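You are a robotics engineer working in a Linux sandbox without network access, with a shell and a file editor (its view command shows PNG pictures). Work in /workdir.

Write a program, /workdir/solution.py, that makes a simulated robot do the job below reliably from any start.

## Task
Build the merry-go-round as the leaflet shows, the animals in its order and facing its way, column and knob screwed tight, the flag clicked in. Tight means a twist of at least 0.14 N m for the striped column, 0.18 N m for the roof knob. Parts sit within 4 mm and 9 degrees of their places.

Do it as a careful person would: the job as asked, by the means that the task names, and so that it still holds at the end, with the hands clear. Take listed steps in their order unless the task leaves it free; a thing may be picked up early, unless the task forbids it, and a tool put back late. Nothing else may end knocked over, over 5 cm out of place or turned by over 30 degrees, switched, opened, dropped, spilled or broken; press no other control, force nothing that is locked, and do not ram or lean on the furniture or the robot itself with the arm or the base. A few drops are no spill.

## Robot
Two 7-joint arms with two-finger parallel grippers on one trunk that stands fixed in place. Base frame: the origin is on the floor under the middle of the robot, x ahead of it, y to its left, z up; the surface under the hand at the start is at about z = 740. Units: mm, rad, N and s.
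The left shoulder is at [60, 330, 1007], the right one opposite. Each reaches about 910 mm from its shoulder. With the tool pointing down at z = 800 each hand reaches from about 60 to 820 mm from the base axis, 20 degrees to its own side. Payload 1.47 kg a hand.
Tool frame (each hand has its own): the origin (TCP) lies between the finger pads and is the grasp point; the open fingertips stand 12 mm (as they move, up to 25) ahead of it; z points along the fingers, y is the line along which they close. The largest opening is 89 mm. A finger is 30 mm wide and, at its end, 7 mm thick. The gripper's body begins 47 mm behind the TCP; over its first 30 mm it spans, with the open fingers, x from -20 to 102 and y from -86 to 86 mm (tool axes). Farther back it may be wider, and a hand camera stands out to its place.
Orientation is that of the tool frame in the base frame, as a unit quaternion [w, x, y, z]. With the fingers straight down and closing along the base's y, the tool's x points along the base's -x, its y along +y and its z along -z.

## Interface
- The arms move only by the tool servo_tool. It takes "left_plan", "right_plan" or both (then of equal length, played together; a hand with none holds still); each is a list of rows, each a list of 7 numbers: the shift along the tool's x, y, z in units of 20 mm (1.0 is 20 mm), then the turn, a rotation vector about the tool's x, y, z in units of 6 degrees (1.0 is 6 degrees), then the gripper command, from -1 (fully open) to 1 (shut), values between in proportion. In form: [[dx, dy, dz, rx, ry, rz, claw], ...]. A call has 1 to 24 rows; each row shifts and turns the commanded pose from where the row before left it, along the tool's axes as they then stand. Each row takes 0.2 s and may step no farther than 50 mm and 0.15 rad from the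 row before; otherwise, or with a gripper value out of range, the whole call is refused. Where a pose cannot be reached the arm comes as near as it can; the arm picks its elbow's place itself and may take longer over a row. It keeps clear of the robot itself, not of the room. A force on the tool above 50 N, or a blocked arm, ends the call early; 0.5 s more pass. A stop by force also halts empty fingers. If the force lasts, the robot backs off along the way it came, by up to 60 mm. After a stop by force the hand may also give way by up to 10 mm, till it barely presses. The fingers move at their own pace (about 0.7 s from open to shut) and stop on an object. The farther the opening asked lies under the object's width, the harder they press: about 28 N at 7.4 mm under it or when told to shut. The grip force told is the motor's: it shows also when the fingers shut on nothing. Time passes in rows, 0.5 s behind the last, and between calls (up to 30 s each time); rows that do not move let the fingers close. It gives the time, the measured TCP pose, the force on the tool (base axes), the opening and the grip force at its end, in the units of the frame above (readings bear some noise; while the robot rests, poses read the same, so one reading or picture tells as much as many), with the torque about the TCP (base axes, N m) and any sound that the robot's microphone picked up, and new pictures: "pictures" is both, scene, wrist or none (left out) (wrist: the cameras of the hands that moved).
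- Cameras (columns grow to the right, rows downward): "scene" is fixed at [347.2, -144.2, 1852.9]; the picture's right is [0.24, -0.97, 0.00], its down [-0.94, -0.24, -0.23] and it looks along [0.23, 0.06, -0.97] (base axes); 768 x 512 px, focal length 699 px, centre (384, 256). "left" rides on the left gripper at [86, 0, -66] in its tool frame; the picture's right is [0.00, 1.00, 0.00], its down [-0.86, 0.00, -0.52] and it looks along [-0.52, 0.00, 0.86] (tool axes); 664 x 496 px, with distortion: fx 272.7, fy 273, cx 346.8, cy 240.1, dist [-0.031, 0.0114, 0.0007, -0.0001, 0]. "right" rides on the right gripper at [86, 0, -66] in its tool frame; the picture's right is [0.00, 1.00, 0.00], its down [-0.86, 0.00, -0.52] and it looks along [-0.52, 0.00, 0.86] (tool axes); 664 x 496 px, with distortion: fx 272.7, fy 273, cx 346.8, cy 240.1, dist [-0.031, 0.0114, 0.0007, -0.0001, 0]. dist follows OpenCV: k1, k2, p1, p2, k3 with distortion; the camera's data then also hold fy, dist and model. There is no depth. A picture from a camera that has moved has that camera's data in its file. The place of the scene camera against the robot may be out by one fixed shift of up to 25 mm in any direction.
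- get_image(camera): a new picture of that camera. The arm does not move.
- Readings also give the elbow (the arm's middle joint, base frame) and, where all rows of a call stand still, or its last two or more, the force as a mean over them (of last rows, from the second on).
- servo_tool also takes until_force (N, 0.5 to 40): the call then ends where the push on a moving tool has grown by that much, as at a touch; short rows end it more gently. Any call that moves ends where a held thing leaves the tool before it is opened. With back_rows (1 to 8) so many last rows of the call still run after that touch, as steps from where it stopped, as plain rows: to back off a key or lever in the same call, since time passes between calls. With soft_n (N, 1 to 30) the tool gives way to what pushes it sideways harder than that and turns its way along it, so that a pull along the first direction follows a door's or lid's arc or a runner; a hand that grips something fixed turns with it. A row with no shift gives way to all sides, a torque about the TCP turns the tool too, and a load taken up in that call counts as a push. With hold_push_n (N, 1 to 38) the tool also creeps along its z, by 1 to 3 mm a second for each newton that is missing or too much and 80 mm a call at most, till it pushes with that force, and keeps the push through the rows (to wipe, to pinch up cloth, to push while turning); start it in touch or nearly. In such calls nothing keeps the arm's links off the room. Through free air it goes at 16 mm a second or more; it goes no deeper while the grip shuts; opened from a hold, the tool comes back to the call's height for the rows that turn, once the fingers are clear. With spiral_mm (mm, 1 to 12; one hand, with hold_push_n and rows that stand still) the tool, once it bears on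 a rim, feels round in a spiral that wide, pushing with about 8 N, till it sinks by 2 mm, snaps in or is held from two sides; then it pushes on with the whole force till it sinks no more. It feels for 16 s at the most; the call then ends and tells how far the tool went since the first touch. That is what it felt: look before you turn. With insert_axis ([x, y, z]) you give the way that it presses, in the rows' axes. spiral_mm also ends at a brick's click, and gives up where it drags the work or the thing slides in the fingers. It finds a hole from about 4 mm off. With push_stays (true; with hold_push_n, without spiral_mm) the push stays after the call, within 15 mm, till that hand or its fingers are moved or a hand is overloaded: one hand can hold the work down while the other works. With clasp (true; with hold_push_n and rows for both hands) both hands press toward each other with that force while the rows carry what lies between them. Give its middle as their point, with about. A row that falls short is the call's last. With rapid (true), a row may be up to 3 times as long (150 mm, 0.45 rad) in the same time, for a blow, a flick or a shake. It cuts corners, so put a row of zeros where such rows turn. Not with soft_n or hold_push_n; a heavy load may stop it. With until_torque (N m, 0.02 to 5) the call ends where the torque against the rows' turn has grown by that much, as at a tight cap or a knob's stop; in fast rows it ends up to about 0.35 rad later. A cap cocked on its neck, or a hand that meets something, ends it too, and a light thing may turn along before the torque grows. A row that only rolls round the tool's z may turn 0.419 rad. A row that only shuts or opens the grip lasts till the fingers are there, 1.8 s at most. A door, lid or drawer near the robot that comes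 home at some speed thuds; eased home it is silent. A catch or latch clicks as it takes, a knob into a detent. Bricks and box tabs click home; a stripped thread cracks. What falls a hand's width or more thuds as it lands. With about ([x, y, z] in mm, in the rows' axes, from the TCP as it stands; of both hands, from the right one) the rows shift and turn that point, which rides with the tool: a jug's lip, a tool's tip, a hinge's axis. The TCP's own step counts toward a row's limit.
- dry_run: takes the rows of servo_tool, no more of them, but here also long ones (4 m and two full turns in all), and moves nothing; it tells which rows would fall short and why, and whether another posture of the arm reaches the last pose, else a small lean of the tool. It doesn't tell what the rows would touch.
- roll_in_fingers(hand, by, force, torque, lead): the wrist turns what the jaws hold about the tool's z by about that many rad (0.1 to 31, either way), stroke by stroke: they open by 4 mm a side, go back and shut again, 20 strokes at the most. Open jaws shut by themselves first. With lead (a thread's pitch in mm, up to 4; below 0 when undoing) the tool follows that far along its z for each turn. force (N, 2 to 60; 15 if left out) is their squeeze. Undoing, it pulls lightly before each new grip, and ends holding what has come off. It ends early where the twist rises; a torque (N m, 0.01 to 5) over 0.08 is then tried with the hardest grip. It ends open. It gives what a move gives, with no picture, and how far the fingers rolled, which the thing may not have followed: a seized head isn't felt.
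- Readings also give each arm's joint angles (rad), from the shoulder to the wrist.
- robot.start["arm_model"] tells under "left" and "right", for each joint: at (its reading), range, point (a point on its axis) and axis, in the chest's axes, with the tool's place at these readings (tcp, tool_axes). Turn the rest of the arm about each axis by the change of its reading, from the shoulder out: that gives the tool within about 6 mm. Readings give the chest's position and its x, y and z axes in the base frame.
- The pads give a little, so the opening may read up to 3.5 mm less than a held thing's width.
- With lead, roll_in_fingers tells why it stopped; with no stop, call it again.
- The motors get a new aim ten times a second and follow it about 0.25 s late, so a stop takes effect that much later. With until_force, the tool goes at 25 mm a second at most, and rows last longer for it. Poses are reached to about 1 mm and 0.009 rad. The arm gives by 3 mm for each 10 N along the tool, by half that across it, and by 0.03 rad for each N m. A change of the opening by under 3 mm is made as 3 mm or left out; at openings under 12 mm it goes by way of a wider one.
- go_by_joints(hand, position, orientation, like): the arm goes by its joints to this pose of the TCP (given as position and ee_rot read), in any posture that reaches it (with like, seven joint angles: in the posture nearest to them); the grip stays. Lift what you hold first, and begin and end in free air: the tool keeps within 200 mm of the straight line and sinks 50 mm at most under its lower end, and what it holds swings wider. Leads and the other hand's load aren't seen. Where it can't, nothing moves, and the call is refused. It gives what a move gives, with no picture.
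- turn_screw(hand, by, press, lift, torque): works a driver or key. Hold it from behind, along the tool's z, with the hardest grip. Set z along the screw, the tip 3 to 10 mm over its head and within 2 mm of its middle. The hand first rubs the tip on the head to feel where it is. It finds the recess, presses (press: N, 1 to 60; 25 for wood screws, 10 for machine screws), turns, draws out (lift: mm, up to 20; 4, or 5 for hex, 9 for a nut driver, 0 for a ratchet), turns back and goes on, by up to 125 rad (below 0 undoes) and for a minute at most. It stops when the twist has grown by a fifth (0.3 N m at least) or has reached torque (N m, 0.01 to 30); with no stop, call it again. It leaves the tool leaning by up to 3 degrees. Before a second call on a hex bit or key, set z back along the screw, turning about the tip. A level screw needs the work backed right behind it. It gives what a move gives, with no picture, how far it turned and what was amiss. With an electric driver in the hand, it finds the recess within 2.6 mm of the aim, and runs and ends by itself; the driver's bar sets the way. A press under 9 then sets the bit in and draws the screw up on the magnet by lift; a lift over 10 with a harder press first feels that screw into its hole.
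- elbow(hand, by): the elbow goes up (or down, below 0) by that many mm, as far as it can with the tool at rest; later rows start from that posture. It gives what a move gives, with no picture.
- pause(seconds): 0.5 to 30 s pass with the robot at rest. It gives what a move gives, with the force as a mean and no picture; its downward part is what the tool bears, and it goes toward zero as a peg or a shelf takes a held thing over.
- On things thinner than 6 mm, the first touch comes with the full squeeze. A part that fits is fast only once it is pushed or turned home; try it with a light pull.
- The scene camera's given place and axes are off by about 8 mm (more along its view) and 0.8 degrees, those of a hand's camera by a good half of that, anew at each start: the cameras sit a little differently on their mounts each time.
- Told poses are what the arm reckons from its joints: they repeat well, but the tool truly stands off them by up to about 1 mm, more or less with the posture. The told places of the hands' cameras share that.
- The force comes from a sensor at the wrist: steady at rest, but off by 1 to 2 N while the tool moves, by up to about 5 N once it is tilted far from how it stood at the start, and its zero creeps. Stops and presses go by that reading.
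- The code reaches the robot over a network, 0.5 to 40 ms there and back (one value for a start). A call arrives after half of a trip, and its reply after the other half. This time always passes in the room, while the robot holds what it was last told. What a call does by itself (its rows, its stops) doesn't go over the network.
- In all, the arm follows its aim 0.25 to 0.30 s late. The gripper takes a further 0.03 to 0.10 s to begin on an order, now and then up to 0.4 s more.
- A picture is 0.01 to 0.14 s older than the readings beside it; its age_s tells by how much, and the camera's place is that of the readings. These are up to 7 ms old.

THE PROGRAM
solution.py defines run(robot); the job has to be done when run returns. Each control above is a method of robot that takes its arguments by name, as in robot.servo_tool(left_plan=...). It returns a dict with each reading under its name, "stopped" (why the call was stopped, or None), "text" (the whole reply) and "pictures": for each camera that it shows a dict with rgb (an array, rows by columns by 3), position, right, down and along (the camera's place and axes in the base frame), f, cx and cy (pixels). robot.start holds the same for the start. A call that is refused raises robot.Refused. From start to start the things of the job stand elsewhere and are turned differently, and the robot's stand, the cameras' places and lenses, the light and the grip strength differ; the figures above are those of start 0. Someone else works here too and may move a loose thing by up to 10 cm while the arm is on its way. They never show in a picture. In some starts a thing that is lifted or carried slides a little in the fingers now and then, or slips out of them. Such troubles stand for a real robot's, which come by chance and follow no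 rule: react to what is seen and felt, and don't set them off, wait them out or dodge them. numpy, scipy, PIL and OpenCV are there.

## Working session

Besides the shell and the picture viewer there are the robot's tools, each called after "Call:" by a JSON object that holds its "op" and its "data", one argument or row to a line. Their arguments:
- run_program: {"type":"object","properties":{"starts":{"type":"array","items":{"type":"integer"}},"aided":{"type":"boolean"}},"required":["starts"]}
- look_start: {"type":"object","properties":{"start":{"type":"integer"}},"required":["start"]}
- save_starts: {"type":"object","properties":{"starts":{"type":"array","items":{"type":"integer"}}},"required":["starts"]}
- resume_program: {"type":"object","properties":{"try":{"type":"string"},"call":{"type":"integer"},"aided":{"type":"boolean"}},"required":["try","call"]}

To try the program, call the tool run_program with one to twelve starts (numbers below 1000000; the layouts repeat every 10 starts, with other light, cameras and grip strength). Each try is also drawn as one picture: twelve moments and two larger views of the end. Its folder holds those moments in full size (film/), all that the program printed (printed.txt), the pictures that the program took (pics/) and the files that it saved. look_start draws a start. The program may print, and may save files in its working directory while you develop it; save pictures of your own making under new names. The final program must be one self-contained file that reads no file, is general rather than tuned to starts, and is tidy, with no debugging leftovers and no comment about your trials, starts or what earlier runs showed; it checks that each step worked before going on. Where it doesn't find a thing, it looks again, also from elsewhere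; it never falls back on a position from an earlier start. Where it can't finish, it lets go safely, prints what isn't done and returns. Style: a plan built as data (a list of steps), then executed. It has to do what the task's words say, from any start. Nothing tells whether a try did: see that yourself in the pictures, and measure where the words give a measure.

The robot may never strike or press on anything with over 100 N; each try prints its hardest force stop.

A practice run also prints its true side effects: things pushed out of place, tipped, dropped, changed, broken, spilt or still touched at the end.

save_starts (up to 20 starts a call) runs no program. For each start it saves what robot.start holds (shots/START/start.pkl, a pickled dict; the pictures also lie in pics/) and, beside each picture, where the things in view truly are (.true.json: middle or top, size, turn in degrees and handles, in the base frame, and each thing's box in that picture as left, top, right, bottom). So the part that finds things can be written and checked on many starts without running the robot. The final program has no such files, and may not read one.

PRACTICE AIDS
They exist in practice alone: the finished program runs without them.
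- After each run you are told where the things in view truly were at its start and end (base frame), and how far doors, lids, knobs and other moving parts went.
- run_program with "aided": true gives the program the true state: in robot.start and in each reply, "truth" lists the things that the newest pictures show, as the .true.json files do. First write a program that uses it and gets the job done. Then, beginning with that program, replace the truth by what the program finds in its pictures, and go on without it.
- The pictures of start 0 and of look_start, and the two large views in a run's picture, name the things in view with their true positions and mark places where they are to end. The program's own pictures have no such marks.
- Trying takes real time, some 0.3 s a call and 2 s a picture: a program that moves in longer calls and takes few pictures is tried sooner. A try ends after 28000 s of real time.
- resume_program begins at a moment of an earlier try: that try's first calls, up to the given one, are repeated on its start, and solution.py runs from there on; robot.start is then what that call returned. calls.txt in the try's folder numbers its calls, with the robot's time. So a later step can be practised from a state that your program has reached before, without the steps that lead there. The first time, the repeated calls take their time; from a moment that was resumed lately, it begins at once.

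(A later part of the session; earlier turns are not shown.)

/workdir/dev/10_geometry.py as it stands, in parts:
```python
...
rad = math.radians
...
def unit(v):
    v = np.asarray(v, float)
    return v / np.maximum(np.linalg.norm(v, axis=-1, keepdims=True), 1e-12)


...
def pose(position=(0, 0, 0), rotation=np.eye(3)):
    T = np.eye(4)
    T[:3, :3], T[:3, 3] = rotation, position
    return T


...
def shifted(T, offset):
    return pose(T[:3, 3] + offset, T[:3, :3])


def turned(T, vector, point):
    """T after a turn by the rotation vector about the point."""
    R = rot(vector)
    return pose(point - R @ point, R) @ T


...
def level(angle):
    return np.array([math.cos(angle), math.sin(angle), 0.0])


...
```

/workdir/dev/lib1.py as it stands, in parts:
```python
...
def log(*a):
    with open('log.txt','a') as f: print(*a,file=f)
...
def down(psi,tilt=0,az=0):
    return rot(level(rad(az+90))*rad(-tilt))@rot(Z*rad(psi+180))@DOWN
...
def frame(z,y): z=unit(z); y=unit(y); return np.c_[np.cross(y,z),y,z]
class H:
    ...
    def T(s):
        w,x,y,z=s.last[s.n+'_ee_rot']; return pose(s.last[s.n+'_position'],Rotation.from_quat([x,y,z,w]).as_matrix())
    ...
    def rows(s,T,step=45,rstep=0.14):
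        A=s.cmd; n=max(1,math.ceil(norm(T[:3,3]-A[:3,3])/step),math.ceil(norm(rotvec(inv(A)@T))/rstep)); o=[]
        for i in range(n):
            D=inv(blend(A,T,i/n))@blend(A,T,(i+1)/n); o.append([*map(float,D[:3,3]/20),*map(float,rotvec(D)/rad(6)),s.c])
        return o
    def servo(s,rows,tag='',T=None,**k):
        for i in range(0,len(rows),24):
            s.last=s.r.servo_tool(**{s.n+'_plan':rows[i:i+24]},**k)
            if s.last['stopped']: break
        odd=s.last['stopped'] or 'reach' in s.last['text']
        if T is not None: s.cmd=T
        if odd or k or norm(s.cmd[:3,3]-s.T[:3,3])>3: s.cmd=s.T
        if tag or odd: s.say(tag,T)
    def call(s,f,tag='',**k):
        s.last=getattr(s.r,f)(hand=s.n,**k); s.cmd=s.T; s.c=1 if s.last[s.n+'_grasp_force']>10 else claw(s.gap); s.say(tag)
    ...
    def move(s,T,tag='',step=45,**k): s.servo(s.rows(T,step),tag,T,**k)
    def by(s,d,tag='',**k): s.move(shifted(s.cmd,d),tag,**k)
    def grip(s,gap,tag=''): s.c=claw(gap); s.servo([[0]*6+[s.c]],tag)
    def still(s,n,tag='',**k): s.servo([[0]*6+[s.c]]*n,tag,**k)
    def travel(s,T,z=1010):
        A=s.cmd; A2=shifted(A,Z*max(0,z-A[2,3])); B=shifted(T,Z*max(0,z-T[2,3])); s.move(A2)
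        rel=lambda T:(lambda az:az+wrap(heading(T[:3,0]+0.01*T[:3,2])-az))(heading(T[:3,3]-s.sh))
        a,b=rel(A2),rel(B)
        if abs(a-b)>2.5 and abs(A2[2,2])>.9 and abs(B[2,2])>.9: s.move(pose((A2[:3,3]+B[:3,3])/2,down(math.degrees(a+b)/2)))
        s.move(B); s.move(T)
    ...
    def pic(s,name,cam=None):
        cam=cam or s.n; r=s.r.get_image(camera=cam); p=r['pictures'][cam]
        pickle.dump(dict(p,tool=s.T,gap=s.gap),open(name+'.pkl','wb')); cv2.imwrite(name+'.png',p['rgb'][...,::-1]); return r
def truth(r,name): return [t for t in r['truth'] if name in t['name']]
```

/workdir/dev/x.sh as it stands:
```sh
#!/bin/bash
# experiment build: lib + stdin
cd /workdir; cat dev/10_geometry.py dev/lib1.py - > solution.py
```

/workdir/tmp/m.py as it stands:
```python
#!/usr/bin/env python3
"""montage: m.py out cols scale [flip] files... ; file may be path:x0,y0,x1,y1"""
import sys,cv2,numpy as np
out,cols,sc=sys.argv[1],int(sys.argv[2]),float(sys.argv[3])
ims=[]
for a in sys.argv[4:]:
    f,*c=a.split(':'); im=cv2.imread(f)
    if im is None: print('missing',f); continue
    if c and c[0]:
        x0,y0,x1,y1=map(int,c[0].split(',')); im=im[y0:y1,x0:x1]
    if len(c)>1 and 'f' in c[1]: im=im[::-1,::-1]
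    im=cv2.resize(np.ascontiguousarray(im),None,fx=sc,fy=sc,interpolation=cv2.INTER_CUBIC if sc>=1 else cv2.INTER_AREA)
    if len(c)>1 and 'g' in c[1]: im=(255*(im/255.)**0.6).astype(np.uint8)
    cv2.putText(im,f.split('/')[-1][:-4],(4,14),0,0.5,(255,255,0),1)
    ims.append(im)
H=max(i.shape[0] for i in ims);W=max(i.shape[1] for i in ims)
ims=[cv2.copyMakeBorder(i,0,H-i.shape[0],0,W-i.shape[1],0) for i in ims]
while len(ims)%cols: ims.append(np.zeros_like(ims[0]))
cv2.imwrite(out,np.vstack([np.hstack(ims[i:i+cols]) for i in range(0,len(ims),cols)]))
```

```bash
cd /workdir; cat runs/009_start2/log.txt | cut -c1-420; cd runs/009_start2; ../../tmp/m.py /workdir/tmp/a.png 3 0.75 col_hand.png s1.png s2.png s3.png s4.png film/11*.png
```

```text
{'name': 'merry-go-round base', 'centre': [590.0, -30.0, 783.0], 'size': [200.0, 200.0, 87.0], 'yaw': -90.0, 'tilt': 0, 'foot_top_z': [740.0, 826.0]}
[ 0.9612617   0.27563736 -0.        ]
down r t 78.0 [703.8, -514.9, 764.7] ('err', [-0.3, -0.4, -0.3], [2, -2, -2]) F [0.0, 0.4, 0.6] M [-0.07, 0.0, 0.01] gap 59.7 0.0
grip r t 79.4 [703.7, -514.6, 765.0]  F [-0.5, 0.2, 1.5] M [-0.02, -0.01, 0.01] gap 31.6 28.3
weight r t 82.1 [704.1, -514.8, 914.5]  F [-0.2, 0.1, -0.6] M [-0.02, -0.05, -0.01] gap 31.6 27.6
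[ 0.  0. -1.] [[ 8.700e-01  4.900e-01  0.000e+00  5.900e+02]
 [ 4.900e-01 -8.700e-01 -0.000e+00 -3.000e+01]
 [ 0.000e+00 -0.000e+00 -1.000e+00  9.725e+02]]
over r t 89.1 [581.6, -35.3, 972.3] ('err', [-0.6, -0.9, -0.2], [0, 0, 2]) F [0.4, -2.6, 1.8] M [-0.22, 0.33, 0.38] gap 31.6 28.0
over r t 90.1 [582.2, -34.3, 919.0] ('err', [0.0, 0.1, 6.5], [5, -9, 3]) F [1.1, -3.2, 12.1] M [-0.24, 0.27, 0.44] gap 31.6 28.2
[-0.55, 1.686, 1.326, 2.321, -0.293, -1.281, 1.677] [333.0, -438.1, 960.9]
stud r t 95.7 [581.9, -34.4, 919.0] ('err', [-0.3, -0.1, 45.0], [-2, 1, 2]) F [0.6, -2.7, 3.5] M [-0.23, 0.33, 0.38] gap 31.6 27.6 stopped in row 1 (right hand): the force on the tool changed by as much as was asked
[{'name': 'striped column', 'centre': [590.0, -30.0, 903.0], 'size': [32.0, 32.0, 153.0], 'yaw': -150.0, 'tilt': 180, 'foot_top_z': [826.0, 980.0]}]
push r t 112.9 [579.4, -35.8, 918.4]  F [2.5, -4.2, 10.6] M [-0.35, 0.15, 0.38] gap 31.6 27.6 the right tool went since the first touch: [-2.7, -1.0, -0.4]
[{'name': 'striped column', 'centre': [587.0, -32.0, 903.0], 'size': [32.0, 32.0, 153.0], 'yaw': -150.0, 'tilt': 179, 'foot_top_z': [826.0, 980.0]}]
[{'name': 'striped column', 'centre': [569.0, -52.0, 898.0], 'size': [32.0, 32.0, 153.0], 'yaw': -163.0, 'tilt': 160, 'foot_top_z': [819.0, 977.0]}]
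```

View /workdir/tmp/a.png

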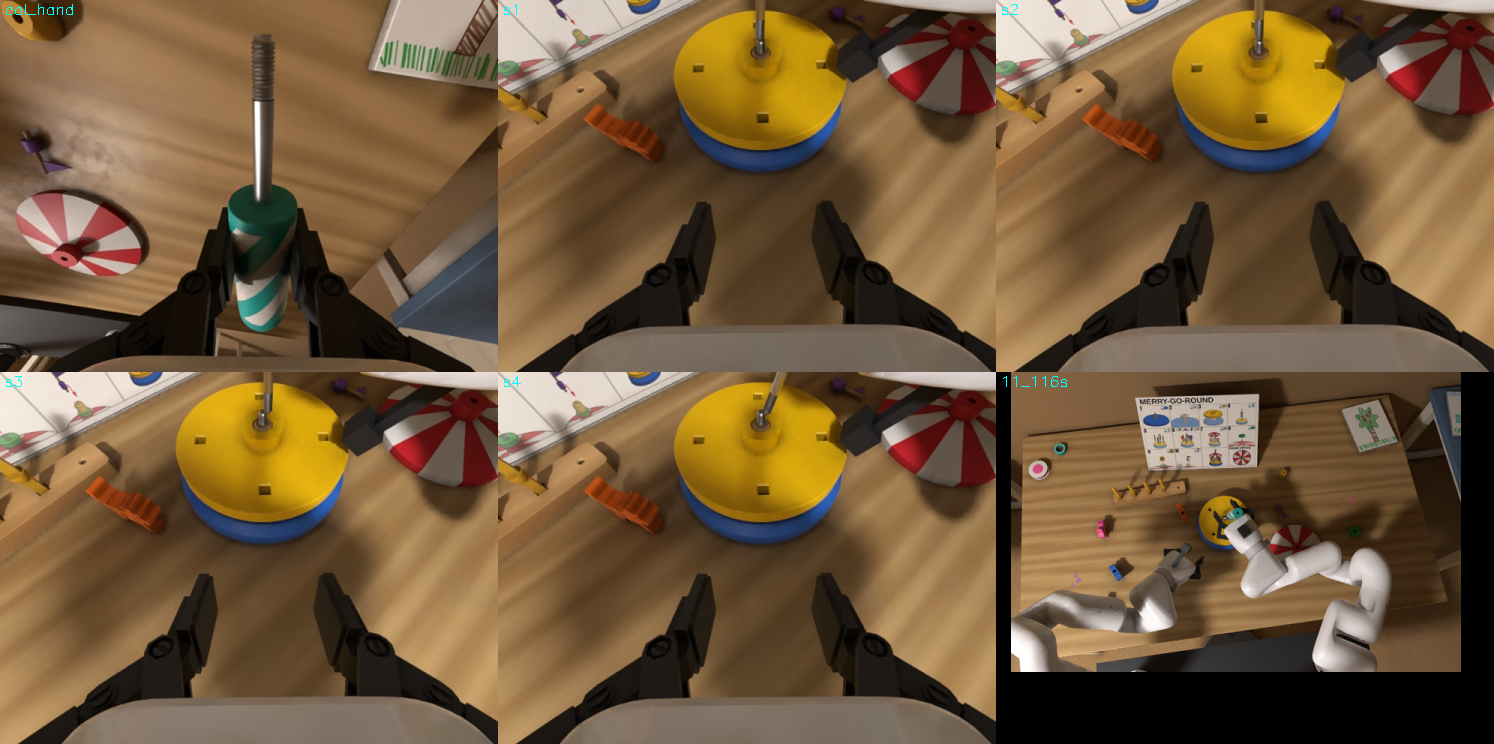

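```bash
cd /workdir; dev/x.sh <<'E'
def run(robot):
    L,R=H(robot,'left'),H(robot,'right'); T=lambda n:truth(robot.start,n)[0]
    B=np.array([590,-30,740.])
    t=T('column'); a=level(rad(t['yaw'])); foot=np.array(t['centre'])-76.5*a
    C=pose(foot,np.c_[-Z,np.cross(a,-Z),a])
    G=pose(foot+a*60+Z*9,frame(-Z,np.cross(a,Z)))   # camera toward rod
    R.grip(60); R.travel(shifted(G,Z*50),900); R.move(G,step=15); R.grip(0); R.by(Z*250)
    az=rad(R.az(B)); P=pose(B+Z*(72.5+40+60)-level(az)*9,frame(level(az),np.cross(level(az),Z)))
    R.move(shifted(P,Z*60),'over'); R.move(P,'over'); log(R.last['right_joint angles'],R.last['right_elbow'])
    S=pose(B+[-130,130,150],down(-45,50,-45)); L.travel(S,950); L.pic('s1')
    R.by(-Z*45,'stud',until_force=5); r=L.pic('s2'); log(truth(r,'column'))
    R.still(10,'push',hold_push_n=8,insert_axis=[-1,0,0],spiral_mm=3); r=L.pic('s3'); log(truth(r,'column'))
    R.grip(60); R.still(5); r=L.pic('s4'); log(truth(r,'column'))
    R.by(-level(az)*80); R.by(Z*100)
    V=pose(B+Z*(72.5+153+60),down(math.degrees(az))); R.move(shifted(V,-level(az)*60+Z*20)); R.move(V,'above'); R.grip(30)
    t=truth(L.pic('s5'),'column')[0]; log(t); top=t['foot_top_z'][1]
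    R.move(pose([*t['centre'][:2],top-25],V[:3,:3]),'rod',until_force=5)
    for i in range(3):
        R.call('roll_in_fingers','roll',by=6.3,lead=1.25,torque=0.07); r=L.pic('s%d'%(6+i)); log(truth(r,'column'),truth(r,'base'))
E
```

```text
(no output)
```

Call:
{"op": "resume_program", "data": {
  "try": "008_start2",
  "call": 54,
  "aided": true
}}

```text
start 2: the program ran to its end; ended at 211 s after 33 calls; force stops 0; side effects: none; picture: runs/010_start2/film.png
truly, at the start (base frame, mm): merry-go-round base middle [590.0, -30.0, 783.0], turned -90.0 degrees; bearing ring middle [397.0, -479.0, 744.0], turned -77.0 degrees; round platform middle [441.0, 199.0, 756.0], turned 76.0 degrees; square pole middle [737.0, 344.0, 805.0], turned -86.0 degrees; wooden pony middle [339.0, 419.0, 773.0], turned 170.0 degrees; square pole middle [741.0, 290.0, 805.0], turned -86.0 degrees; wooden elephant middle [455.0, 372.0, 770.0], turned -151.0 degrees; square pole middle [745.0, 235.0, 805.0], turned -86.0 degrees; wooden rabbit middle [624.0, 416.0, 774.0], turned -179.0 degrees; square pole middle [748.0, 180.0, 805.0], turned -86.0 degrees; wooden lion middle [642.0, 118.0, 768.0], turned -161.0 degrees; striped roof middle [455.0, -274.0, 763.0], turned -113.0 degrees; crown ring middle [496.0, -504.0, 744.0], turned -100.0 degrees; striped column middle [720.0, -510.0, 756.0], turned 16.0 degrees; roof knob middle [758.0, -280.0, 753.0], turned 30.0 degrees; peg flag middle [610.0, -253.0, 745.0], turned -82.0 degrees
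truly, at the end (base frame, mm): merry-go-round base middle [590.0, -34.0, 783.0], turned -88.0 degrees; round platform middle [591.0, -34.0, 796.0], turned 49.0 degrees; square pole middle [737.0, 344.0, 805.0], turned -86.0 degrees; wooden pony middle [339.0, 419.0, 773.0], turned 170.0 degrees; square pole middle [741.0, 290.0, 805.0], turned -86.0 degrees; wooden elephant middle [455.0, 372.0, 770.0], turned -151.0 degrees; square pole middle [745.0, 235.0, 805.0], turned -86.0 degrees; wooden rabbit middle [624.0, 416.0, 774.0], turned -179.0 degrees; square pole middle [748.0, 180.0, 805.0], turned -86.0 degrees; wooden lion middle [642.0, 118.0, 768.0], turned -161.0 degrees; striped roof middle [455.0, -274.0, 763.0], turned -113.0 degrees; crown ring middle [496.0, -504.0, 744.0], turned -100.0 degrees; striped column middle [590.0, -34.0, 892.0], turned -147.0 degrees; roof knob middle [758.0, -280.0, 753.0], turned 30.0 degrees; peg flag middle [610.0, -253.0, 745.0], turned -82.0 degrees; pole holder middle [745.0, 235.0, 751.0], turned -86.0 degrees
```

```bash
cd /workdir; cat runs/010_start2/log.txt | cut -c1-520; cd runs/010_start2; ../../tmp/m.py /workdir/tmp/a.png 4 0.9 s{1,2,3,4,5,6,7,8}.png:150,0,550,300
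```

```text
over r t 85.7 [582.0, -34.3, 972.1] ('err', [-0.2, 0.1, -0.4], [0, 0, -3]) F [0.8, -2.7, 1.3] M [-0.18, 0.28, 0.43] gap 31.6 28.0
over r t 86.7 [582.0, -34.5, 912.1] ('err', [-0.2, -0.1, -0.4], [0, 0, 0]) F [1.1, -2.7, 2.1] M [-0.24, 0.38, 0.44] gap 31.6 27.9
[-0.23, 1.101, 0.864, 2.269, -0.19, -1.433, -0.735] [339.1, -354.1, 1109.1]
stud r t 93.2 [581.7, -34.6, 879.4] ('err', [-0.5, -0.2, 11.9], [2, -2, -2]) F [2.2, -2.5, 0.9] M [-0.03, 0.14, 0.43] gap 31.6 27.5 stopped in row 1 (right hand): the force on the tool changed by as much as was asked
[{'name': 'striped column', 'centre': [590.0, -30.0, 896.0], 'size': [32.0, 32.0, 153.0], 'yaw': -150.0, 'tilt': 0, 'foot_top_z': [820.0, 973.0]}]
push r t 110.5 [582.6, -38.5, 878.9]  F [-0.4, -2.4, 9.1] M [-0.13, 0.29, 0.36] gap 31.6 27.9 the right tool went since the first touch: [0.9, -4.0, -0.3]
[{'name': 'striped column', 'centre': [590.0, -34.0, 896.0], 'size': [32.0, 32.0, 153.0], 'yaw': -148.0, 'tilt': 0, 'foot_top_z': [820.0, 973.0]}]
[{'name': 'striped column', 'centre': [591.0, -34.0, 896.0], 'size': [32.0, 32.0, 153.0], 'yaw': -148.0, 'tilt': 0, 'foot_top_z': [820.0, 973.0]}]
above r t 121.4 [589.4, -31.0, 1026.0] ('err', [-0.6, -1.0, 0.5], [0, 0, -4]) F [-0.3, -0.2, 0.6] M [0.02, -0.05, 0.0] gap 60.5 0.0
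{'name': 'striped column', 'centre': [591.0, -34.0, 896.0], 'size': [32.0, 32.0, 153.0], 'yaw': -148.0, 'tilt': 0, 'foot_top_z': [820.0, 973.0]}
rod r t 126.3 [590.8, -35.0, 948.4] ('err', [-0.2, -1.0, 0.4], [0, 0, -4]) F [0.2, 0.0, 0.4] M [-0.02, 0.02, 0.01] gap 30.5 0.0
roll r t 146.6 [591.1, -33.7, 947.2]  F [-0.1, 0.0, 0.1] M [0.0, -0.02, 0.0] gap 14.0 0.0 fingers rolled: 6.283 strokes: 3
[{'name': 'striped column', 'centre': [591.0, -34.0, 895.0], 'size': [32.0, 32.0, 153.0], 'yaw': -148.0, 'tilt': 0, 'foot_top_z': [818.0, 971.0]}] [{'name': 'merry-go-round base', 'centre': [591.0, -34.0, 783.0], 'size': [200.0, 200.0, 87.0], 'yaw': -88.0, 'tilt': 0, 'foot_top_z': [740.0, 826.0]}]
roll r t 183.0 [590.4, -34.1, 946.1]  F [-0.6, -0.3, 0.2] M [0.05, -0.1, 0.0] gap 14.0 0.1 fingers rolled: 6.301 strokes: 4
[{'name': 'striped column', 'centre': [591.0, -34.0, 894.0], 'size': [32.0, 32.0, 153.0], 'yaw': -148.0, 'tilt': 0, 'foot_top_z': [817.0, 970.0]}] [{'name': 'merry-go-round base', 'centre': [591.0, -34.0, 783.0], 'size': [200.0, 200.0, 87.0], 'yaw': -88.0, 'tilt': 0, 'foot_top_z': [740.0, 826.0]}]
roll r t 211.2 [590.0, -34.2, 945.3]  F [-0.5, 0.1, 0.5] M [-0.03, -0.09, -0.01] gap 14.0 0.0 fingers rolled: 6.301 strokes: 4
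[{'name': 'striped column', 'centre': [590.0, -34.0, 892.0], 'size': [32.0, 32.0, 153.0], 'yaw': -147.0, 'tilt': 0, 'foot_top_z': [816.0, 969.0]}] [{'name': 'merry-go-round base', 'centre': [590.0, -34.0, 783.0], 'size': [200.0, 200.0, 87.0], 'yaw': -88.0, 'tilt': 0, 'foot_top_z': [740.0, 826.0]}]
```

View /workdir/tmp/a.png

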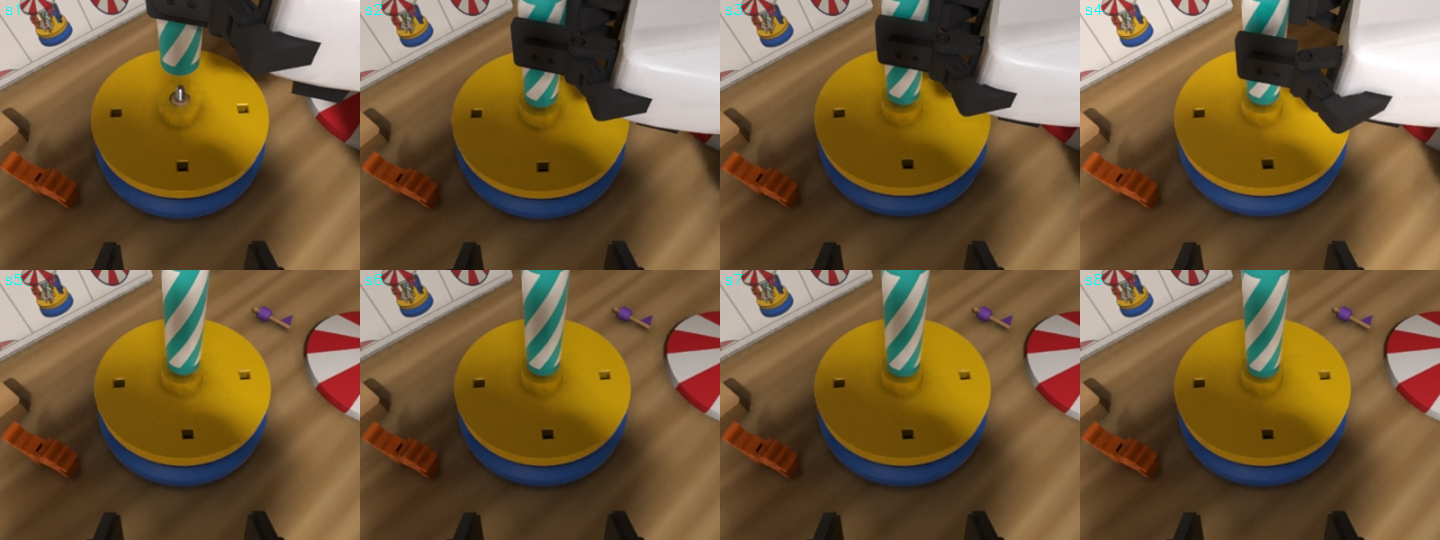

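```bash
cd /workdir; tail -1 runs/010_start2/calls.txt; dev/x.sh <<'E'
def run(robot):
    L,R=H(robot,'left'),H(robot,'right'); T=lambda n:truth(robot.start,n)[0]
    def tr(r): c=truth(r,'column')[0]; b=truth(r,'base')[0]; log('   col',c['centre'],c['yaw'],c['foot_top_z'],'base',b['centre'],b['yaw'],'plat',truth(r,'platform')[0]['yaw'])
    R.call('roll_in_fingers','roll',by=31,lead=1.25,torque=0.07); tr(L.pic('s1'))
    R.call('roll_in_fingers','roll',by=6,lead=1.25,torque=0.17); tr(L.pic('s2'))
    R.call('roll_in_fingers','roll',by=3,lead=1.25,torque=0.22); tr(L.pic('s3'))
    R.grip(0,'shut'); R.still(3,'rest')
    for i in range(4):
        R.servo([[0,0,0,0,0,0.5,1]]*2+[[0]*6+[1]]*3,'twist'); tr(L.pic('s4'))
    R.grip(30)
E
```

```text
87 211.2 s get_image
```

Call:
{"op": "resume_program", "data": {
  "try": "010_start2",
  "call": 87,
  "aided": true
}}

```text
start 2: the program ran to its end; ended at 305 s after 17 calls; force stops 0; side effects: none; picture: runs/011_start2/film.png
truly, at the start (base frame, mm): merry-go-round base middle [590.0, -30.0, 783.0], turned -90.0 degrees; bearing ring middle [397.0, -479.0, 744.0], turned -77.0 degrees; round platform middle [441.0, 199.0, 756.0], turned 76.0 degrees; square pole middle [737.0, 344.0, 805.0], turned -86.0 degrees; wooden pony middle [339.0, 419.0, 773.0], turned 170.0 degrees; square pole middle [741.0, 290.0, 805.0], turned -86.0 degrees; wooden elephant middle [455.0, 372.0, 770.0], turned -151.0 degrees; square pole middle [745.0, 235.0, 805.0], turned -86.0 degrees; wooden rabbit middle [624.0, 416.0, 774.0], turned -179.0 degrees; square pole middle [748.0, 180.0, 805.0], turned -86.0 degrees; wooden lion middle [642.0, 118.0, 768.0], turned -161.0 degrees; striped roof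 middle [455.0, -274.0, 763.0], turned -113.0 degrees; crown ring middle [496.0, -504.0, 744.0], turned -100.0 degrees; striped column middle [720.0, -510.0, 756.0], turned 16.0 degrees; roof knob middle [758.0, -280.0, 753.0], turned 30.0 degrees; peg flag middle [610.0, -253.0, 745.0], turned -82.0 degrees
truly, at the end (base frame, mm): merry-go-round base middle [590.0, -41.0, 783.0], turned -92.0 degrees; round platform middle [591.0, -41.0, 796.0], turned 44.0 degrees; square pole middle [737.0, 344.0, 805.0], turned -86.0 degrees; wooden pony middle [339.0, 419.0, 773.0], turned 170.0 degrees; square pole middle [741.0, 290.0, 805.0], turned -86.0 degrees; wooden elephant middle [455.0, 372.0, 770.0], turned -151.0 degrees; square pole middle [745.0, 235.0, 805.0], turned -86.0 degrees; wooden rabbit middle [624.0, 416.0, 774.0], turned -179.0 degrees; square pole middle [748.0, 180.0, 805.0], turned -86.0 degrees; wooden lion middle [642.0, 118.0, 768.0], turned -161.0 degrees; striped roof middle [455.0, -274.0, 763.0], turned -113.0 degrees; crown ring middle [496.0, -504.0, 744.0], turned -100.0 degrees; striped column middle [590.0, -41.0, 891.0], turned -131.0 degrees; roof knob middle [758.0, -280.0, 753.0], turned 30.0 degrees; peg flag middle [610.0, -253.0, 745.0], turned -82.0 degrees; pole holder middle [745.0, 235.0, 751.0], turned -86.0 degrees
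```

```bash
cd /workdir; cat runs/011_start2/log.txt | cut -c1-520
```

```text
roll r t 245.6 [589.9, -34.4, 944.3]  F [-0.6, -0.1, 0.3] M [0.01, -0.11, 0.01] gap 14.0 0.1 fingers rolled: 5.986 strokes: 5 stopped: the twist at the wrist rose to the torque asked for
   col [590.0, -34.0, 891.0] -126.0 [815.0, 968.0] base [590.0, -34.0, 783.0] -88.0 plat 49.0
roll r t 271.9 [589.7, -38.2, 944.5]  F [-0.3, -0.2, 0.5] M [0.02, -0.07, 0.0] gap 14.0 0.1 fingers rolled: 3.299 strokes: 4 stopped: it turns too hard, or the strokes slip, at about 0.12 N m
   col [590.0, -38.0, 891.0] -129.0 [815.0, 968.0] base [590.0, -38.0, 783.0] -90.0 plat 46.0
roll r t 295.2 [590.6, -40.7, 943.9]  F [-0.5, 0.1, -0.1] M [-0.01, -0.1, 0.0] gap 14.0 0.0 fingers rolled: 2.304 strokes: 4 stopped: it turns too hard, or the strokes slip, at about 0.13 N m
   col [590.0, -41.0, 891.0] -131.0 [815.0, 968.0] base [590.0, -41.0, 783.0] -92.0 plat 44.0
shut r t 296.2 [590.5, -40.7, 943.9]  F [-0.6, -0.3, 0.2] M [0.01, -0.09, 0.02] gap 8.1 28.1
rest r t 297.4 [590.5, -40.7, 943.9]  F [-0.6, -0.5, 0.2] M [0.03, -0.09, 0.02] gap 8.1 28.0
twist r t 299.0 [590.6, -40.8, 943.9]  F [-0.4, 0.1, 0.6] M [-0.02, -0.06, 0.07] gap 8.1 27.9
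   col [590.0, -41.0, 891.0] -131.0 [815.0, 968.0] base [590.0, -41.0, 783.0] -92.0 plat 44.0
twist r t 300.6 [590.4, -40.6, 943.9]  F [-0.5, -0.3, 0.4] M [0.05, -0.04, 0.04] gap 8.1 27.6
   col [590.0, -41.0, 891.0] -131.0 [815.0, 968.0] base [590.0, -41.0, 783.0] -92.0 plat 44.0
twist r t 302.3 [590.6, -40.9, 943.9]  F [0.2, 0.1, 0.8] M [-0.02, 0.0, 0.03] gap 8.1 28.2
   col [590.0, -41.0, 891.0] -131.0 [815.0, 968.0] base [590.0, -41.0, 783.0] -92.0 plat 44.0
twist r t 303.9 [590.4, -40.7, 943.9]  F [-0.3, -0.1, 0.7] M [-0.01, -0.09, 0.06] gap 8.1 27.8
   col [590.0, -41.0, 891.0] -131.0 [815.0, 968.0] base [590.0, -41.0, 783.0] -92.0 plat 44.0
```

```bash
cd /workdir; dev/x.sh <<'E'
def run(robot):
    L,R=H(robot,'left'),H(robot,'right'); T=lambda n:truth(robot.start,n)[0]
    def tr(r): c=truth(r,'column')[0]; b=truth(r,'base')[0]; log('   col',c['centre'],c['yaw'],c['foot_top_z'],'base',b['centre'],b['yaw'],'plat',truth(r,'platform')[0]['yaw'])
    R.grip(44); R.move(pose([590.3,-41,940],down(0)))
    R.by(-Z*26,'palm',until_force=4); R.by(Z*1.5,'up'); R.pic('r1')
    R.call('roll_in_fingers','roll',by=3,lead=1.25,torque=0.17); tr(L.pic('s2'))
    R.call('roll_in_fingers','roll',by=3,lead=1.25,torque=0.22); tr(L.pic('s3'))
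    R.grip(0,'shut'); R.still(3,'rest'); R.pic('r2')
    for i in range(4):
        R.servo([[0,0,0,0,0,0.25,1]]*2+[[0]*6+[1]]*3,'twist'); tr(L.pic('s4'))
    R.grip(50); R.by(Z*80)
E
```

```text
(no output)
```

Call:
{"op": "resume_program", "data": {
  "try": "011_start2",
  "call": 104,
  "aided": true
}}

```text
start 2: the program ran to its end; ended at 346 s after 22 calls; force stops 0; side effects: none; picture: runs/012_start2/film.png
truly, at the start (base frame, mm): merry-go-round base middle [590.0, -30.0, 783.0], turned -90.0 degrees; bearing ring middle [397.0, -479.0, 744.0], turned -77.0 degrees; round platform middle [441.0, 199.0, 756.0], turned 76.0 degrees; square pole middle [737.0, 344.0, 805.0], turned -86.0 degrees; wooden pony middle [339.0, 419.0, 773.0], turned 170.0 degrees; square pole middle [741.0, 290.0, 805.0], turned -86.0 degrees; wooden elephant middle [455.0, 372.0, 770.0], turned -151.0 degrees; square pole middle [745.0, 235.0, 805.0], turned -86.0 degrees; wooden rabbit middle [624.0, 416.0, 774.0], turned -179.0 degrees; square pole middle [748.0, 180.0, 805.0], turned -86.0 degrees; wooden lion middle [642.0, 118.0, 768.0], turned -161.0 degrees; striped roof middle [455.0, -274.0, 763.0], turned -113.0 degrees; crown ring middle [496.0, -504.0, 744.0], turned -100.0 degrees; striped column middle [720.0, -510.0, 756.0], turned 16.0 degrees; roof knob middle [758.0, -280.0, 753.0], turned 30.0 degrees; peg flag middle [610.0, -253.0, 745.0], turned -82.0 degrees
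truly, at the end (base frame, mm): merry-go-round base middle [590.0, -40.0, 783.0], turned -94.0 degrees; round platform middle [591.0, -40.0, 796.0], turned 42.0 degrees; square pole middle [737.0, 344.0, 805.0], turned -86.0 degrees; wooden pony middle [339.0, 419.0, 773.0], turned 170.0 degrees; square pole middle [741.0, 290.0, 805.0], turned -86.0 degrees; wooden elephant middle [455.0, 372.0, 770.0], turned -151.0 degrees; square pole middle [745.0, 235.0, 805.0], turned -86.0 degrees; wooden rabbit middle [624.0, 416.0, 774.0], turned -179.0 degrees; square pole middle [748.0, 180.0, 805.0], turned -86.0 degrees; wooden lion middle [642.0, 118.0, 768.0], turned -161.0 degrees; striped roof middle [455.0, -274.0, 763.0], turned -113.0 degrees; crown ring middle [496.0, -504.0, 744.0], turned -100.0 degrees; striped column middle [590.0, -40.0, 891.0], turned -155.0 degrees; roof knob middle [758.0, -280.0, 753.0], turned 30.0 degrees; peg flag middle [610.0, -253.0, 745.0], turned -82.0 degrees; pole holder middle [745.0, 235.0, 751.0], turned -86.0 degrees
```

```bash
cd /workdir; cat runs/012_start2/log.txt | cut -c1-520
```

```text
palm r t 309.8 [591.0, -41.1, 920.8] ('err', [0.7, -0.1, 6.8], [-2, -4, -4]) F [-0.8, -0.4, 1.0] M [0.01, -0.1, 0.0] gap 44.0 0.1 stopped in row 1 (right hand): the force on the tool changed by as much as was asked
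up r t 310.6 [590.9, -41.1, 922.2] ('err', [-0.1, 0.0, -0.1], [0, 0, 0]) F [-0.3, -0.1, 0.7] M [-0.01, -0.06, 0.01] gap 44.0 0.0
roll r t 322.9 [591.0, -40.7, 922.5]  F [-0.5, 0.0, 0.4] M [-0.01, -0.08, 0.0] gap 47.5 0.1 fingers rolled: 0.175 strokes: 2 stopped: the twist at the wrist rose to the torque asked for
   col [590.0, -41.0, 891.0] -144.0 [815.0, 968.0] base [590.0, -41.0, 783.0] -92.0 plat 44.0
roll r t 334.9 [591.0, -40.7, 922.5]  F [-0.1, 0.0, 0.3] M [-0.01, -0.03, 0.0] gap 47.5 0.0 fingers rolled: 0.017 strokes: 2 stopped: the twist at the wrist rose to the torque asked for
   col [590.0, -41.0, 891.0] -148.0 [815.0, 968.0] base [590.0, -41.0, 783.0] -92.0 plat 44.0
shut r t 336.8 [591.0, -40.7, 922.6]  F [0.0, 0.1, 0.5] M [-0.02, -0.02, -0.01] gap 31.6 28.1
rest r t 337.9 [591.0, -40.7, 922.6]  F [-0.1, 0.2, 0.3] M [-0.03, -0.04, -0.01] gap 31.6 27.8
twist r t 339.6 [591.0, -40.7, 922.6]  F [0.1, -0.3, 0.9] M [0.0, -0.02, 0.23] gap 31.6 27.3
   col [590.0, -41.0, 891.0] -151.0 [815.0, 968.0] base [590.0, -41.0, 783.0] -92.0 plat 44.0
twist r t 341.2 [590.9, -40.7, 922.6]  F [-0.2, -0.3, 0.6] M [-0.03, -0.05, 0.5] gap 31.6 28.0
   col [590.0, -41.0, 891.0] -152.0 [815.0, 968.0] base [590.0, -41.0, 783.0] -92.0 plat 44.0
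twist r t 342.8 [590.8, -40.7, 922.6]  F [-0.4, 0.0, 0.3] M [-0.05, -0.03, 0.42] gap 31.6 28.0
   col [590.0, -41.0, 891.0] -153.0 [815.0, 968.0] base [590.0, -41.0, 783.0] -92.0 plat 44.0
twist r t 344.5 [590.4, -40.6, 922.8]  F [-0.5, 0.1, 0.2] M [-0.03, -0.07, 0.46] gap 31.6 28.4
   col [590.0, -40.0, 891.0] -155.0 [815.0, 968.0] base [590.0, -40.0, 783.0] -94.0 plat 42.0
```

```bash
cd /workdir
tail -1 runs/012_start2/calls.txt; dev/x.sh <<'E'
def run(robot):
    L,R=H(robot,'left'),H(robot,'right'); T=lambda n:truth(robot.start,n)[0]
    def tr(r):
        b=truth(r,'base'); p=truth(r,'platform'); log('   base',b and b[0]['centre'],'plat',p and p[0]['yaw'],[ (t['centre'],t['yaw'],t['tilt']) for t in truth(r,'pole') if t['centre'][0]<700])
    R.by(Z*50); R.travel(pose([400,-350,1050],down(0)),1050)
    L.travel(pose([600,180,1000],down(4)),1000)
    G=pose([748,180,862],down(4)); L.grip(30); L.travel(shifted(G,Z*60),950); L.move(G,'down',step=15); L.grip(0,'grip'); L.by(Z*30,'lift',step=10); L.by(Z*60); L.pic('inhand')
    B=np.array([590.5,-40,740]); h=B+66*level(rad(132))
    P=pose([*h[:2],796+114+15],down(-138+180)); L.travel(P,1000); tr(L.pic('p0'))
    L.by(-Z*35,'touch',until_force=3); tr(L.pic('p1'))
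    if L.T[2,3]>906:
        L.still(10,'spiral',hold_push_n=8,spiral_mm=3); tr(L.pic('p2'))
E
```

```text
126 346.5 s servo_tool
```

Call:
{"op": "resume_program", "data": {
  "try": "012_start2",
  "call": 126,
  "aided": true
}}

```text
start 2: the program ran to its end; ended at 372 s after 22 calls; force stops 0; side effects: merry pole4 is still touched; picture: runs/013_start2/film.png
truly, at the start (base frame, mm): merry-go-round base middle [590.0, -30.0, 783.0], turned -90.0 degrees; bearing ring middle [397.0, -479.0, 744.0], turned -77.0 degrees; round platform middle [441.0, 199.0, 756.0], turned 76.0 degrees; square pole middle [737.0, 344.0, 805.0], turned -86.0 degrees; wooden pony middle [339.0, 419.0, 773.0], turned 170.0 degrees; square pole middle [741.0, 290.0, 805.0], turned -86.0 degrees; wooden elephant middle [455.0, 372.0, 770.0], turned -151.0 degrees; square pole middle [745.0, 235.0, 805.0], turned -86.0 degrees; wooden rabbit middle [624.0, 416.0, 774.0], turned -179.0 degrees; square pole middle [748.0, 180.0, 805.0], turned -86.0 degrees; wooden lion middle [642.0, 118.0, 768.0], turned -161.0 degrees; striped roof middle [455.0, -274.0, 763.0], turned -113.0 degrees; crown ring middle [496.0, -504.0, 744.0], turned -100.0 degrees; striped column middle [720.0, -510.0, 756.0], turned 16.0 degrees; roof knob middle [758.0, -280.0, 753.0], turned 30.0 degrees; peg flag middle [610.0, -253.0, 745.0], turned -82.0 degrees
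truly, at the end (base frame, mm): merry-go-round base middle [590.0, -40.0, 783.0], turned -94.0 degrees; round platform middle [590.0, -40.0, 797.0], turned 41.0 degrees; square pole middle [737.0, 344.0, 805.0], turned -86.0 degrees; square pole middle [741.0, 290.0, 805.0], turned -86.0 degrees; square pole middle [745.0, 235.0, 805.0], turned -86.0 degrees; wooden rabbit middle [624.0, 416.0, 774.0], turned -179.0 degrees; square pole middle [546.0, 10.0, 839.0], turned -49.0 degrees; wooden lion middle [642.0, 118.0, 768.0], turned -161.0 degrees; striped roof middle [455.0, -274.0, 763.0], turned -113.0 degrees; crown ring middle [496.0, -504.0, 744.0], turned -100.0 degrees; striped column middle [590.0, -40.0, 891.0], turned -155.0 degrees; roof knob middle [758.0, -280.0, 753.0], turned 30.0 degrees; peg flag middle [610.0, -253.0, 745.0], turned -82.0 degrees; pole holder middle [745.0, 235.0, 751.0], turned -86.0 degrees; merry-go-round leaflet middle [920.0, 15.0, 873.0], turned -96.0 degrees
```

```bash
cd /workdir; cat runs/013_start2/log.txt | cut -c1-520;  cd runs/013_start2; ../../tmp/m.py /workdir/tmp/a.png 4 2 inhand.png:250,150,450,420 p?.png:250,150,450,420
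```

```text
 l t 359.8 [739.4, 180.4, 951.7] ('err', [-8.6, 0.4, 1.7], [-6, 4, 0]) F [-0.5, -0.4, -0.2] M [0.05, -0.1, 0.01] gap 30.5 0.0 left hand out of reach, approached as far as the arm can: row 4 (row 4: the arm is stretched; short by 9.0 mm and 0.0 rad)
down l t 362.1 [747.6, 179.7, 858.2] ('err', [-0.4, -0.3, -3.8], [4, 0, 0]) F [-0.6, -0.5, 0.4] M [0.06, -0.1, 0.0] gap 30.5 0.0
grip l t 363.3 [747.5, 179.7, 858.3]  F [-0.7, -0.5, 0.1] M [0.07, -0.11, 0.0] gap 10.0 28.0
lift l t 364.4 [747.6, 179.6, 887.3] ('err', [0.0, -0.1, -0.9], [0, 2, 0]) F [-0.5, -0.5, -0.8] M [0.07, -0.08, 0.0] gap 10.0 28.0
 l t 365.6 [747.4, 180.4, 923.2] ('err', [-0.2, 0.7, -25.0], [0, 2, 0]) F [-0.5, -0.2, -0.2] M [0.03, -0.09, 0.0] gap 10.0 28.2 left hand out of reach, approached as far as the arm can: row 2 (row 2: the arm is stretched; short by 25.0 mm and 0.0 rad)
 l t 366.4 [744.7, 180.9, 930.6] ('err', [-2.7, 0.5, -69.4], [0, 2, 0]) F [-0.7, -0.5, -0.3] M [0.08, -0.11, 0.0] gap 10.0 28.1 left hand out of reach, approached as far as the arm can: row 1 (row 1: the arm is stretched; short by 30.0 mm and 0.0 rad)
   base [590.0, -40.0, 783.0] plat 42.0 [([546.0, 10.0, 874.0], -49.0, 0)]
touch l t 371.7 [545.7, 9.4, 892.7] ('err', [-0.6, 0.4, 2.7], [2, 1, -7]) F [-0.8, -0.5, 2.8] M [0.1, -0.12, 0.0] gap 10.0 27.5
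   base [590.0, -40.0, 783.0] plat 41.0 [([546.0, 10.0, 839.0], -49.0, 0)]
missing p?.png[ WARN:0@0.043] global loadsave.cpp:275 findDecoder imread_('p?.png'): can't open/read file: check file path/integrity
```

View /workdir/tmp/a.png

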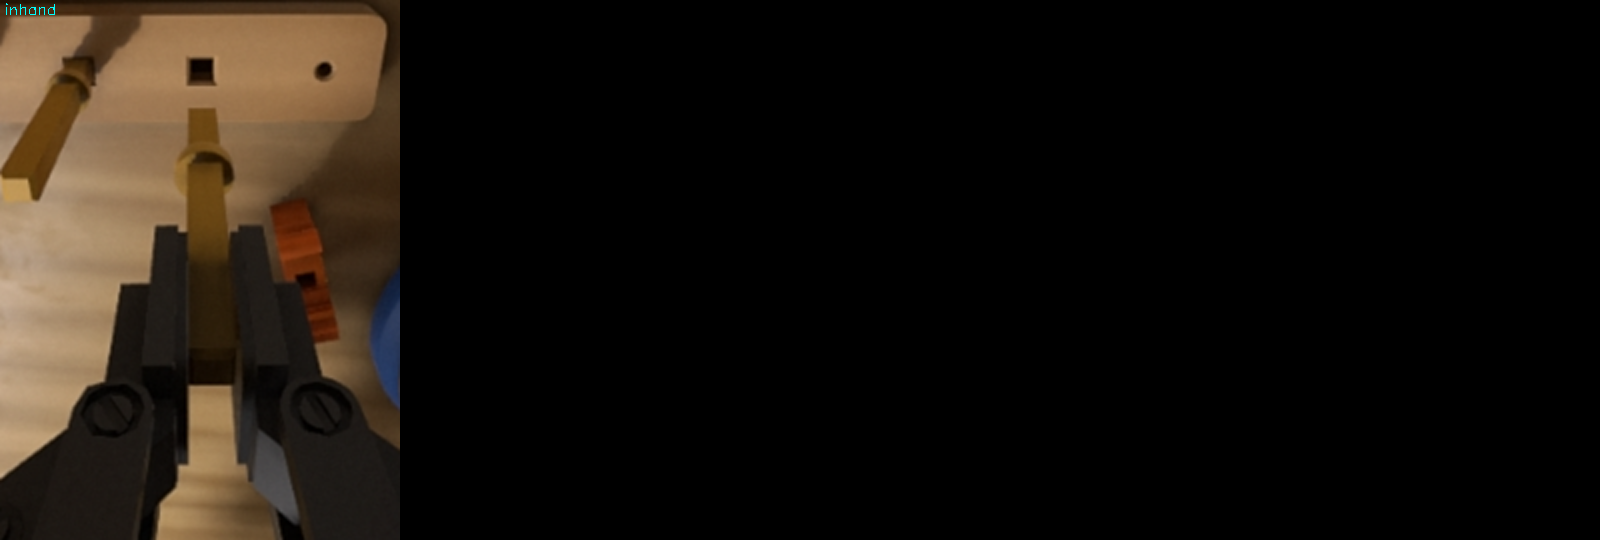

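```bash
cd /workdir; tail -1 runs/013_start2/calls.txt; dev/x.sh <<'E'
def run(robot):
    L,R=H(robot,'left'),H(robot,'right')
    def tr(r):
        b=truth(r,'base'); p=truth(r,'platform'); return b[0]['centre'][:2],p[0]['yaw']
    L.by(Z*1); L.still(3,'rest'); S=L.T.copy(); rd=unit([S[0,3]-590.4,S[1,3]+40,0]); tg=np.cross(Z,rd)
    for dr,dt,dy in [(0,0,0),(1,0,0),(-1,0,0),(1.5,0,0),(-1.5,0,0),(2,0,0),(-2,0,0),(3,0,0),(0,0,3),(0,0,-3),(0,0,6),(0,1,0),(0,-1,0),(0,-2,0),(0,2,0)]:
        L.by(Z*(915-L.cmd[2,3]),step=10)
        P=turned(shifted(S,rd*dr+tg*dt+Z*20),Z*rad(dy),S[:3,3]+rd*dr+tg*dt); L.move(P); L.last=robot.servo_tool(left_plan=L.rows(shifted(P,-Z*17)),until_force=4); L.cmd=L.T
        e=L.T[:3,3]-S[:3,3]
        log((dr,dt,dy),'got',np.round([e@rd,e@tg,e[2]],1),'F',np.round([np.array(L.last['left_contact_force'])@k for k in (rd,tg,Z)],1),tr(L.pic('p')))
E
```

```text
148 371.7 s get_image
```

Call:
{"op": "resume_program", "data": {
  "try": "013_start2",
  "call": 148,
  "aided": true
}}

```text
start 2: the program ran to its end; ended at 421 s after 62 calls; force stops 0; side effects: merry pole4 is still touched; picture: runs/014_start2/film.png
truly, at the start (base frame, mm): merry-go-round base middle [590.0, -30.0, 783.0], turned -90.0 degrees; bearing ring middle [397.0, -479.0, 744.0], turned -77.0 degrees; round platform middle [441.0, 199.0, 756.0], turned 76.0 degrees; square pole middle [737.0, 344.0, 805.0], turned -86.0 degrees; wooden pony middle [339.0, 419.0, 773.0], turned 170.0 degrees; square pole middle [741.0, 290.0, 805.0], turned -86.0 degrees; wooden elephant middle [455.0, 372.0, 770.0], turned -151.0 degrees; square pole middle [745.0, 235.0, 805.0], turned -86.0 degrees; wooden rabbit middle [624.0, 416.0, 774.0],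 turned -179.0 degrees; square pole middle [748.0, 180.0, 805.0], turned -86.0 degrees; wooden lion middle [642.0, 118.0, 768.0], turned -161.0 degrees; striped roof middle [455.0, -274.0, 763.0], turned -113.0 degrees; crown ring middle [496.0, -504.0, 744.0], turned -100.0 degrees; striped column middle [720.0, -510.0, 756.0], turned 16.0 degrees; roof knob middle [758.0, -280.0, 753.0], turned 30.0 degrees; peg flag middle [610.0, -253.0, 745.0], turned -82.0 degrees
truly, at the end (base frame, mm): merry-go-round base middle [590.0, -40.0, 783.0], turned -94.0 degrees; round platform middle [589.0, -40.0, 796.0], turned 43.0 degrees; square pole middle [737.0, 344.0, 805.0], turned -86.0 degrees; square pole middle [741.0, 290.0, 805.0], turned -86.0 degrees; square pole middle [745.0, 235.0, 805.0], turned -86.0 degrees; wooden rabbit middle [624.0, 416.0, 774.0], turned -179.0 degrees; square pole middle [545.0, 8.0, 842.0], turned -48.0 degrees; wooden lion middle [642.0, 118.0, 768.0], turned -161.0 degrees; striped roof middle [455.0, -274.0, 763.0], turned -113.0 degrees; crown ring middle [496.0, -504.0, 744.0], turned -100.0 degrees; striped column middle [590.0, -40.0, 891.0], turned -155.0 degrees; roof knob middle [758.0, -280.0, 753.0], turned 30.0 degrees; peg flag middle [610.0, -253.0, 745.0], turned -82.0 degrees; pole holder middle [745.0, 235.0, 751.0], turned -86.0 degrees; merry-go-round leaflet middle [920.0, 15.0, 873.0], turned -96.0 degrees
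```

```bash
cd /workdir; cat runs/014_start2/log.txt | cut -c1-220;  cd runs/013_start2; ../../tmp/m.py /workdir/tmp/a.png 3 4 inhand.png:300,160,420,280 p0.png:290,160,410,280 p1.png:290,160,410,280
```

```text
rest l t 373.7 [545.8, 9.2, 892.8]  F [-0.4, -0.7, 1.2] M [0.09, -0.1, 0.0] gap 10.0 28.4
(0, 0, 0) got [0.4 0.  1.7] F [-0.2  0.8  0.2] ([590.0, -40.0], 41.0)
(1, 0, 0) got [0.6 0.2 3.2] F [-0.2  1.   0.1] ([590.0, -40.0], 42.0)
(-1, 0, 0) got [-0.7 -0.7 10. ] F [ 0.3  0.8 -0.2] ([590.0, -40.0], 41.0)
(1.5, 0, 0) got [ 0.8  0.6 10.2] F [-0.5  0.8  0. ] ([590.0, -40.0], 42.0)
(-1.5, 0, 0) got [-1.6 -0.2 11.6] F [0.  0.9 1.4] ([590.0, -40.0], 41.0)
(2, 0, 0) got [ 2.1 -0.2 12.3] F [-0.7  0.7  1.3] ([590.0, -40.0], 41.0)
(-2, 0, 0) got [-1.5 -0.2  9.5] F [-0.   0.4  0.6] ([590.0, -40.0], 41.0)
(3, 0, 0) got [ 2.5  0.3 12.5] F [0.1 0.4 1.3] ([590.0, -40.0], 41.0)
(0, 0, 3) got [-0.8  0.2  9.6] F [-0.7  0.6  0.9] ([590.0, -40.0], 42.0)
(0, 0, -3) got [0.3 0.  9.5] F [-0.2  0.6  1.7] ([590.0, -40.0], 41.0)
(0, 0, 6) got [ 0.3  0.  10.2] F [-1.8  1.   1.3] ([590.0, -40.0], 41.0)
(0, 1, 0) got [-0.3  1.   9.5] F [-0.4  0.2 -0.1] ([590.0, -40.0], 43.0)
(0, -1, 0) got [ 0.1 -1.4 12.6] F [-0.1  0.6  1.4] ([590.0, -40.0], 43.0)
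(0, -2, 0) got [ 0.9 -1.4 12.8] F [-0.5  0.7  1.5] ([590.0, -40.0], 43.0)
(0, 2, 0) got [-0.1  2.1  1.8] F [-0.3  1.   0.1] ([590.0, -40.0], 43.0)
```

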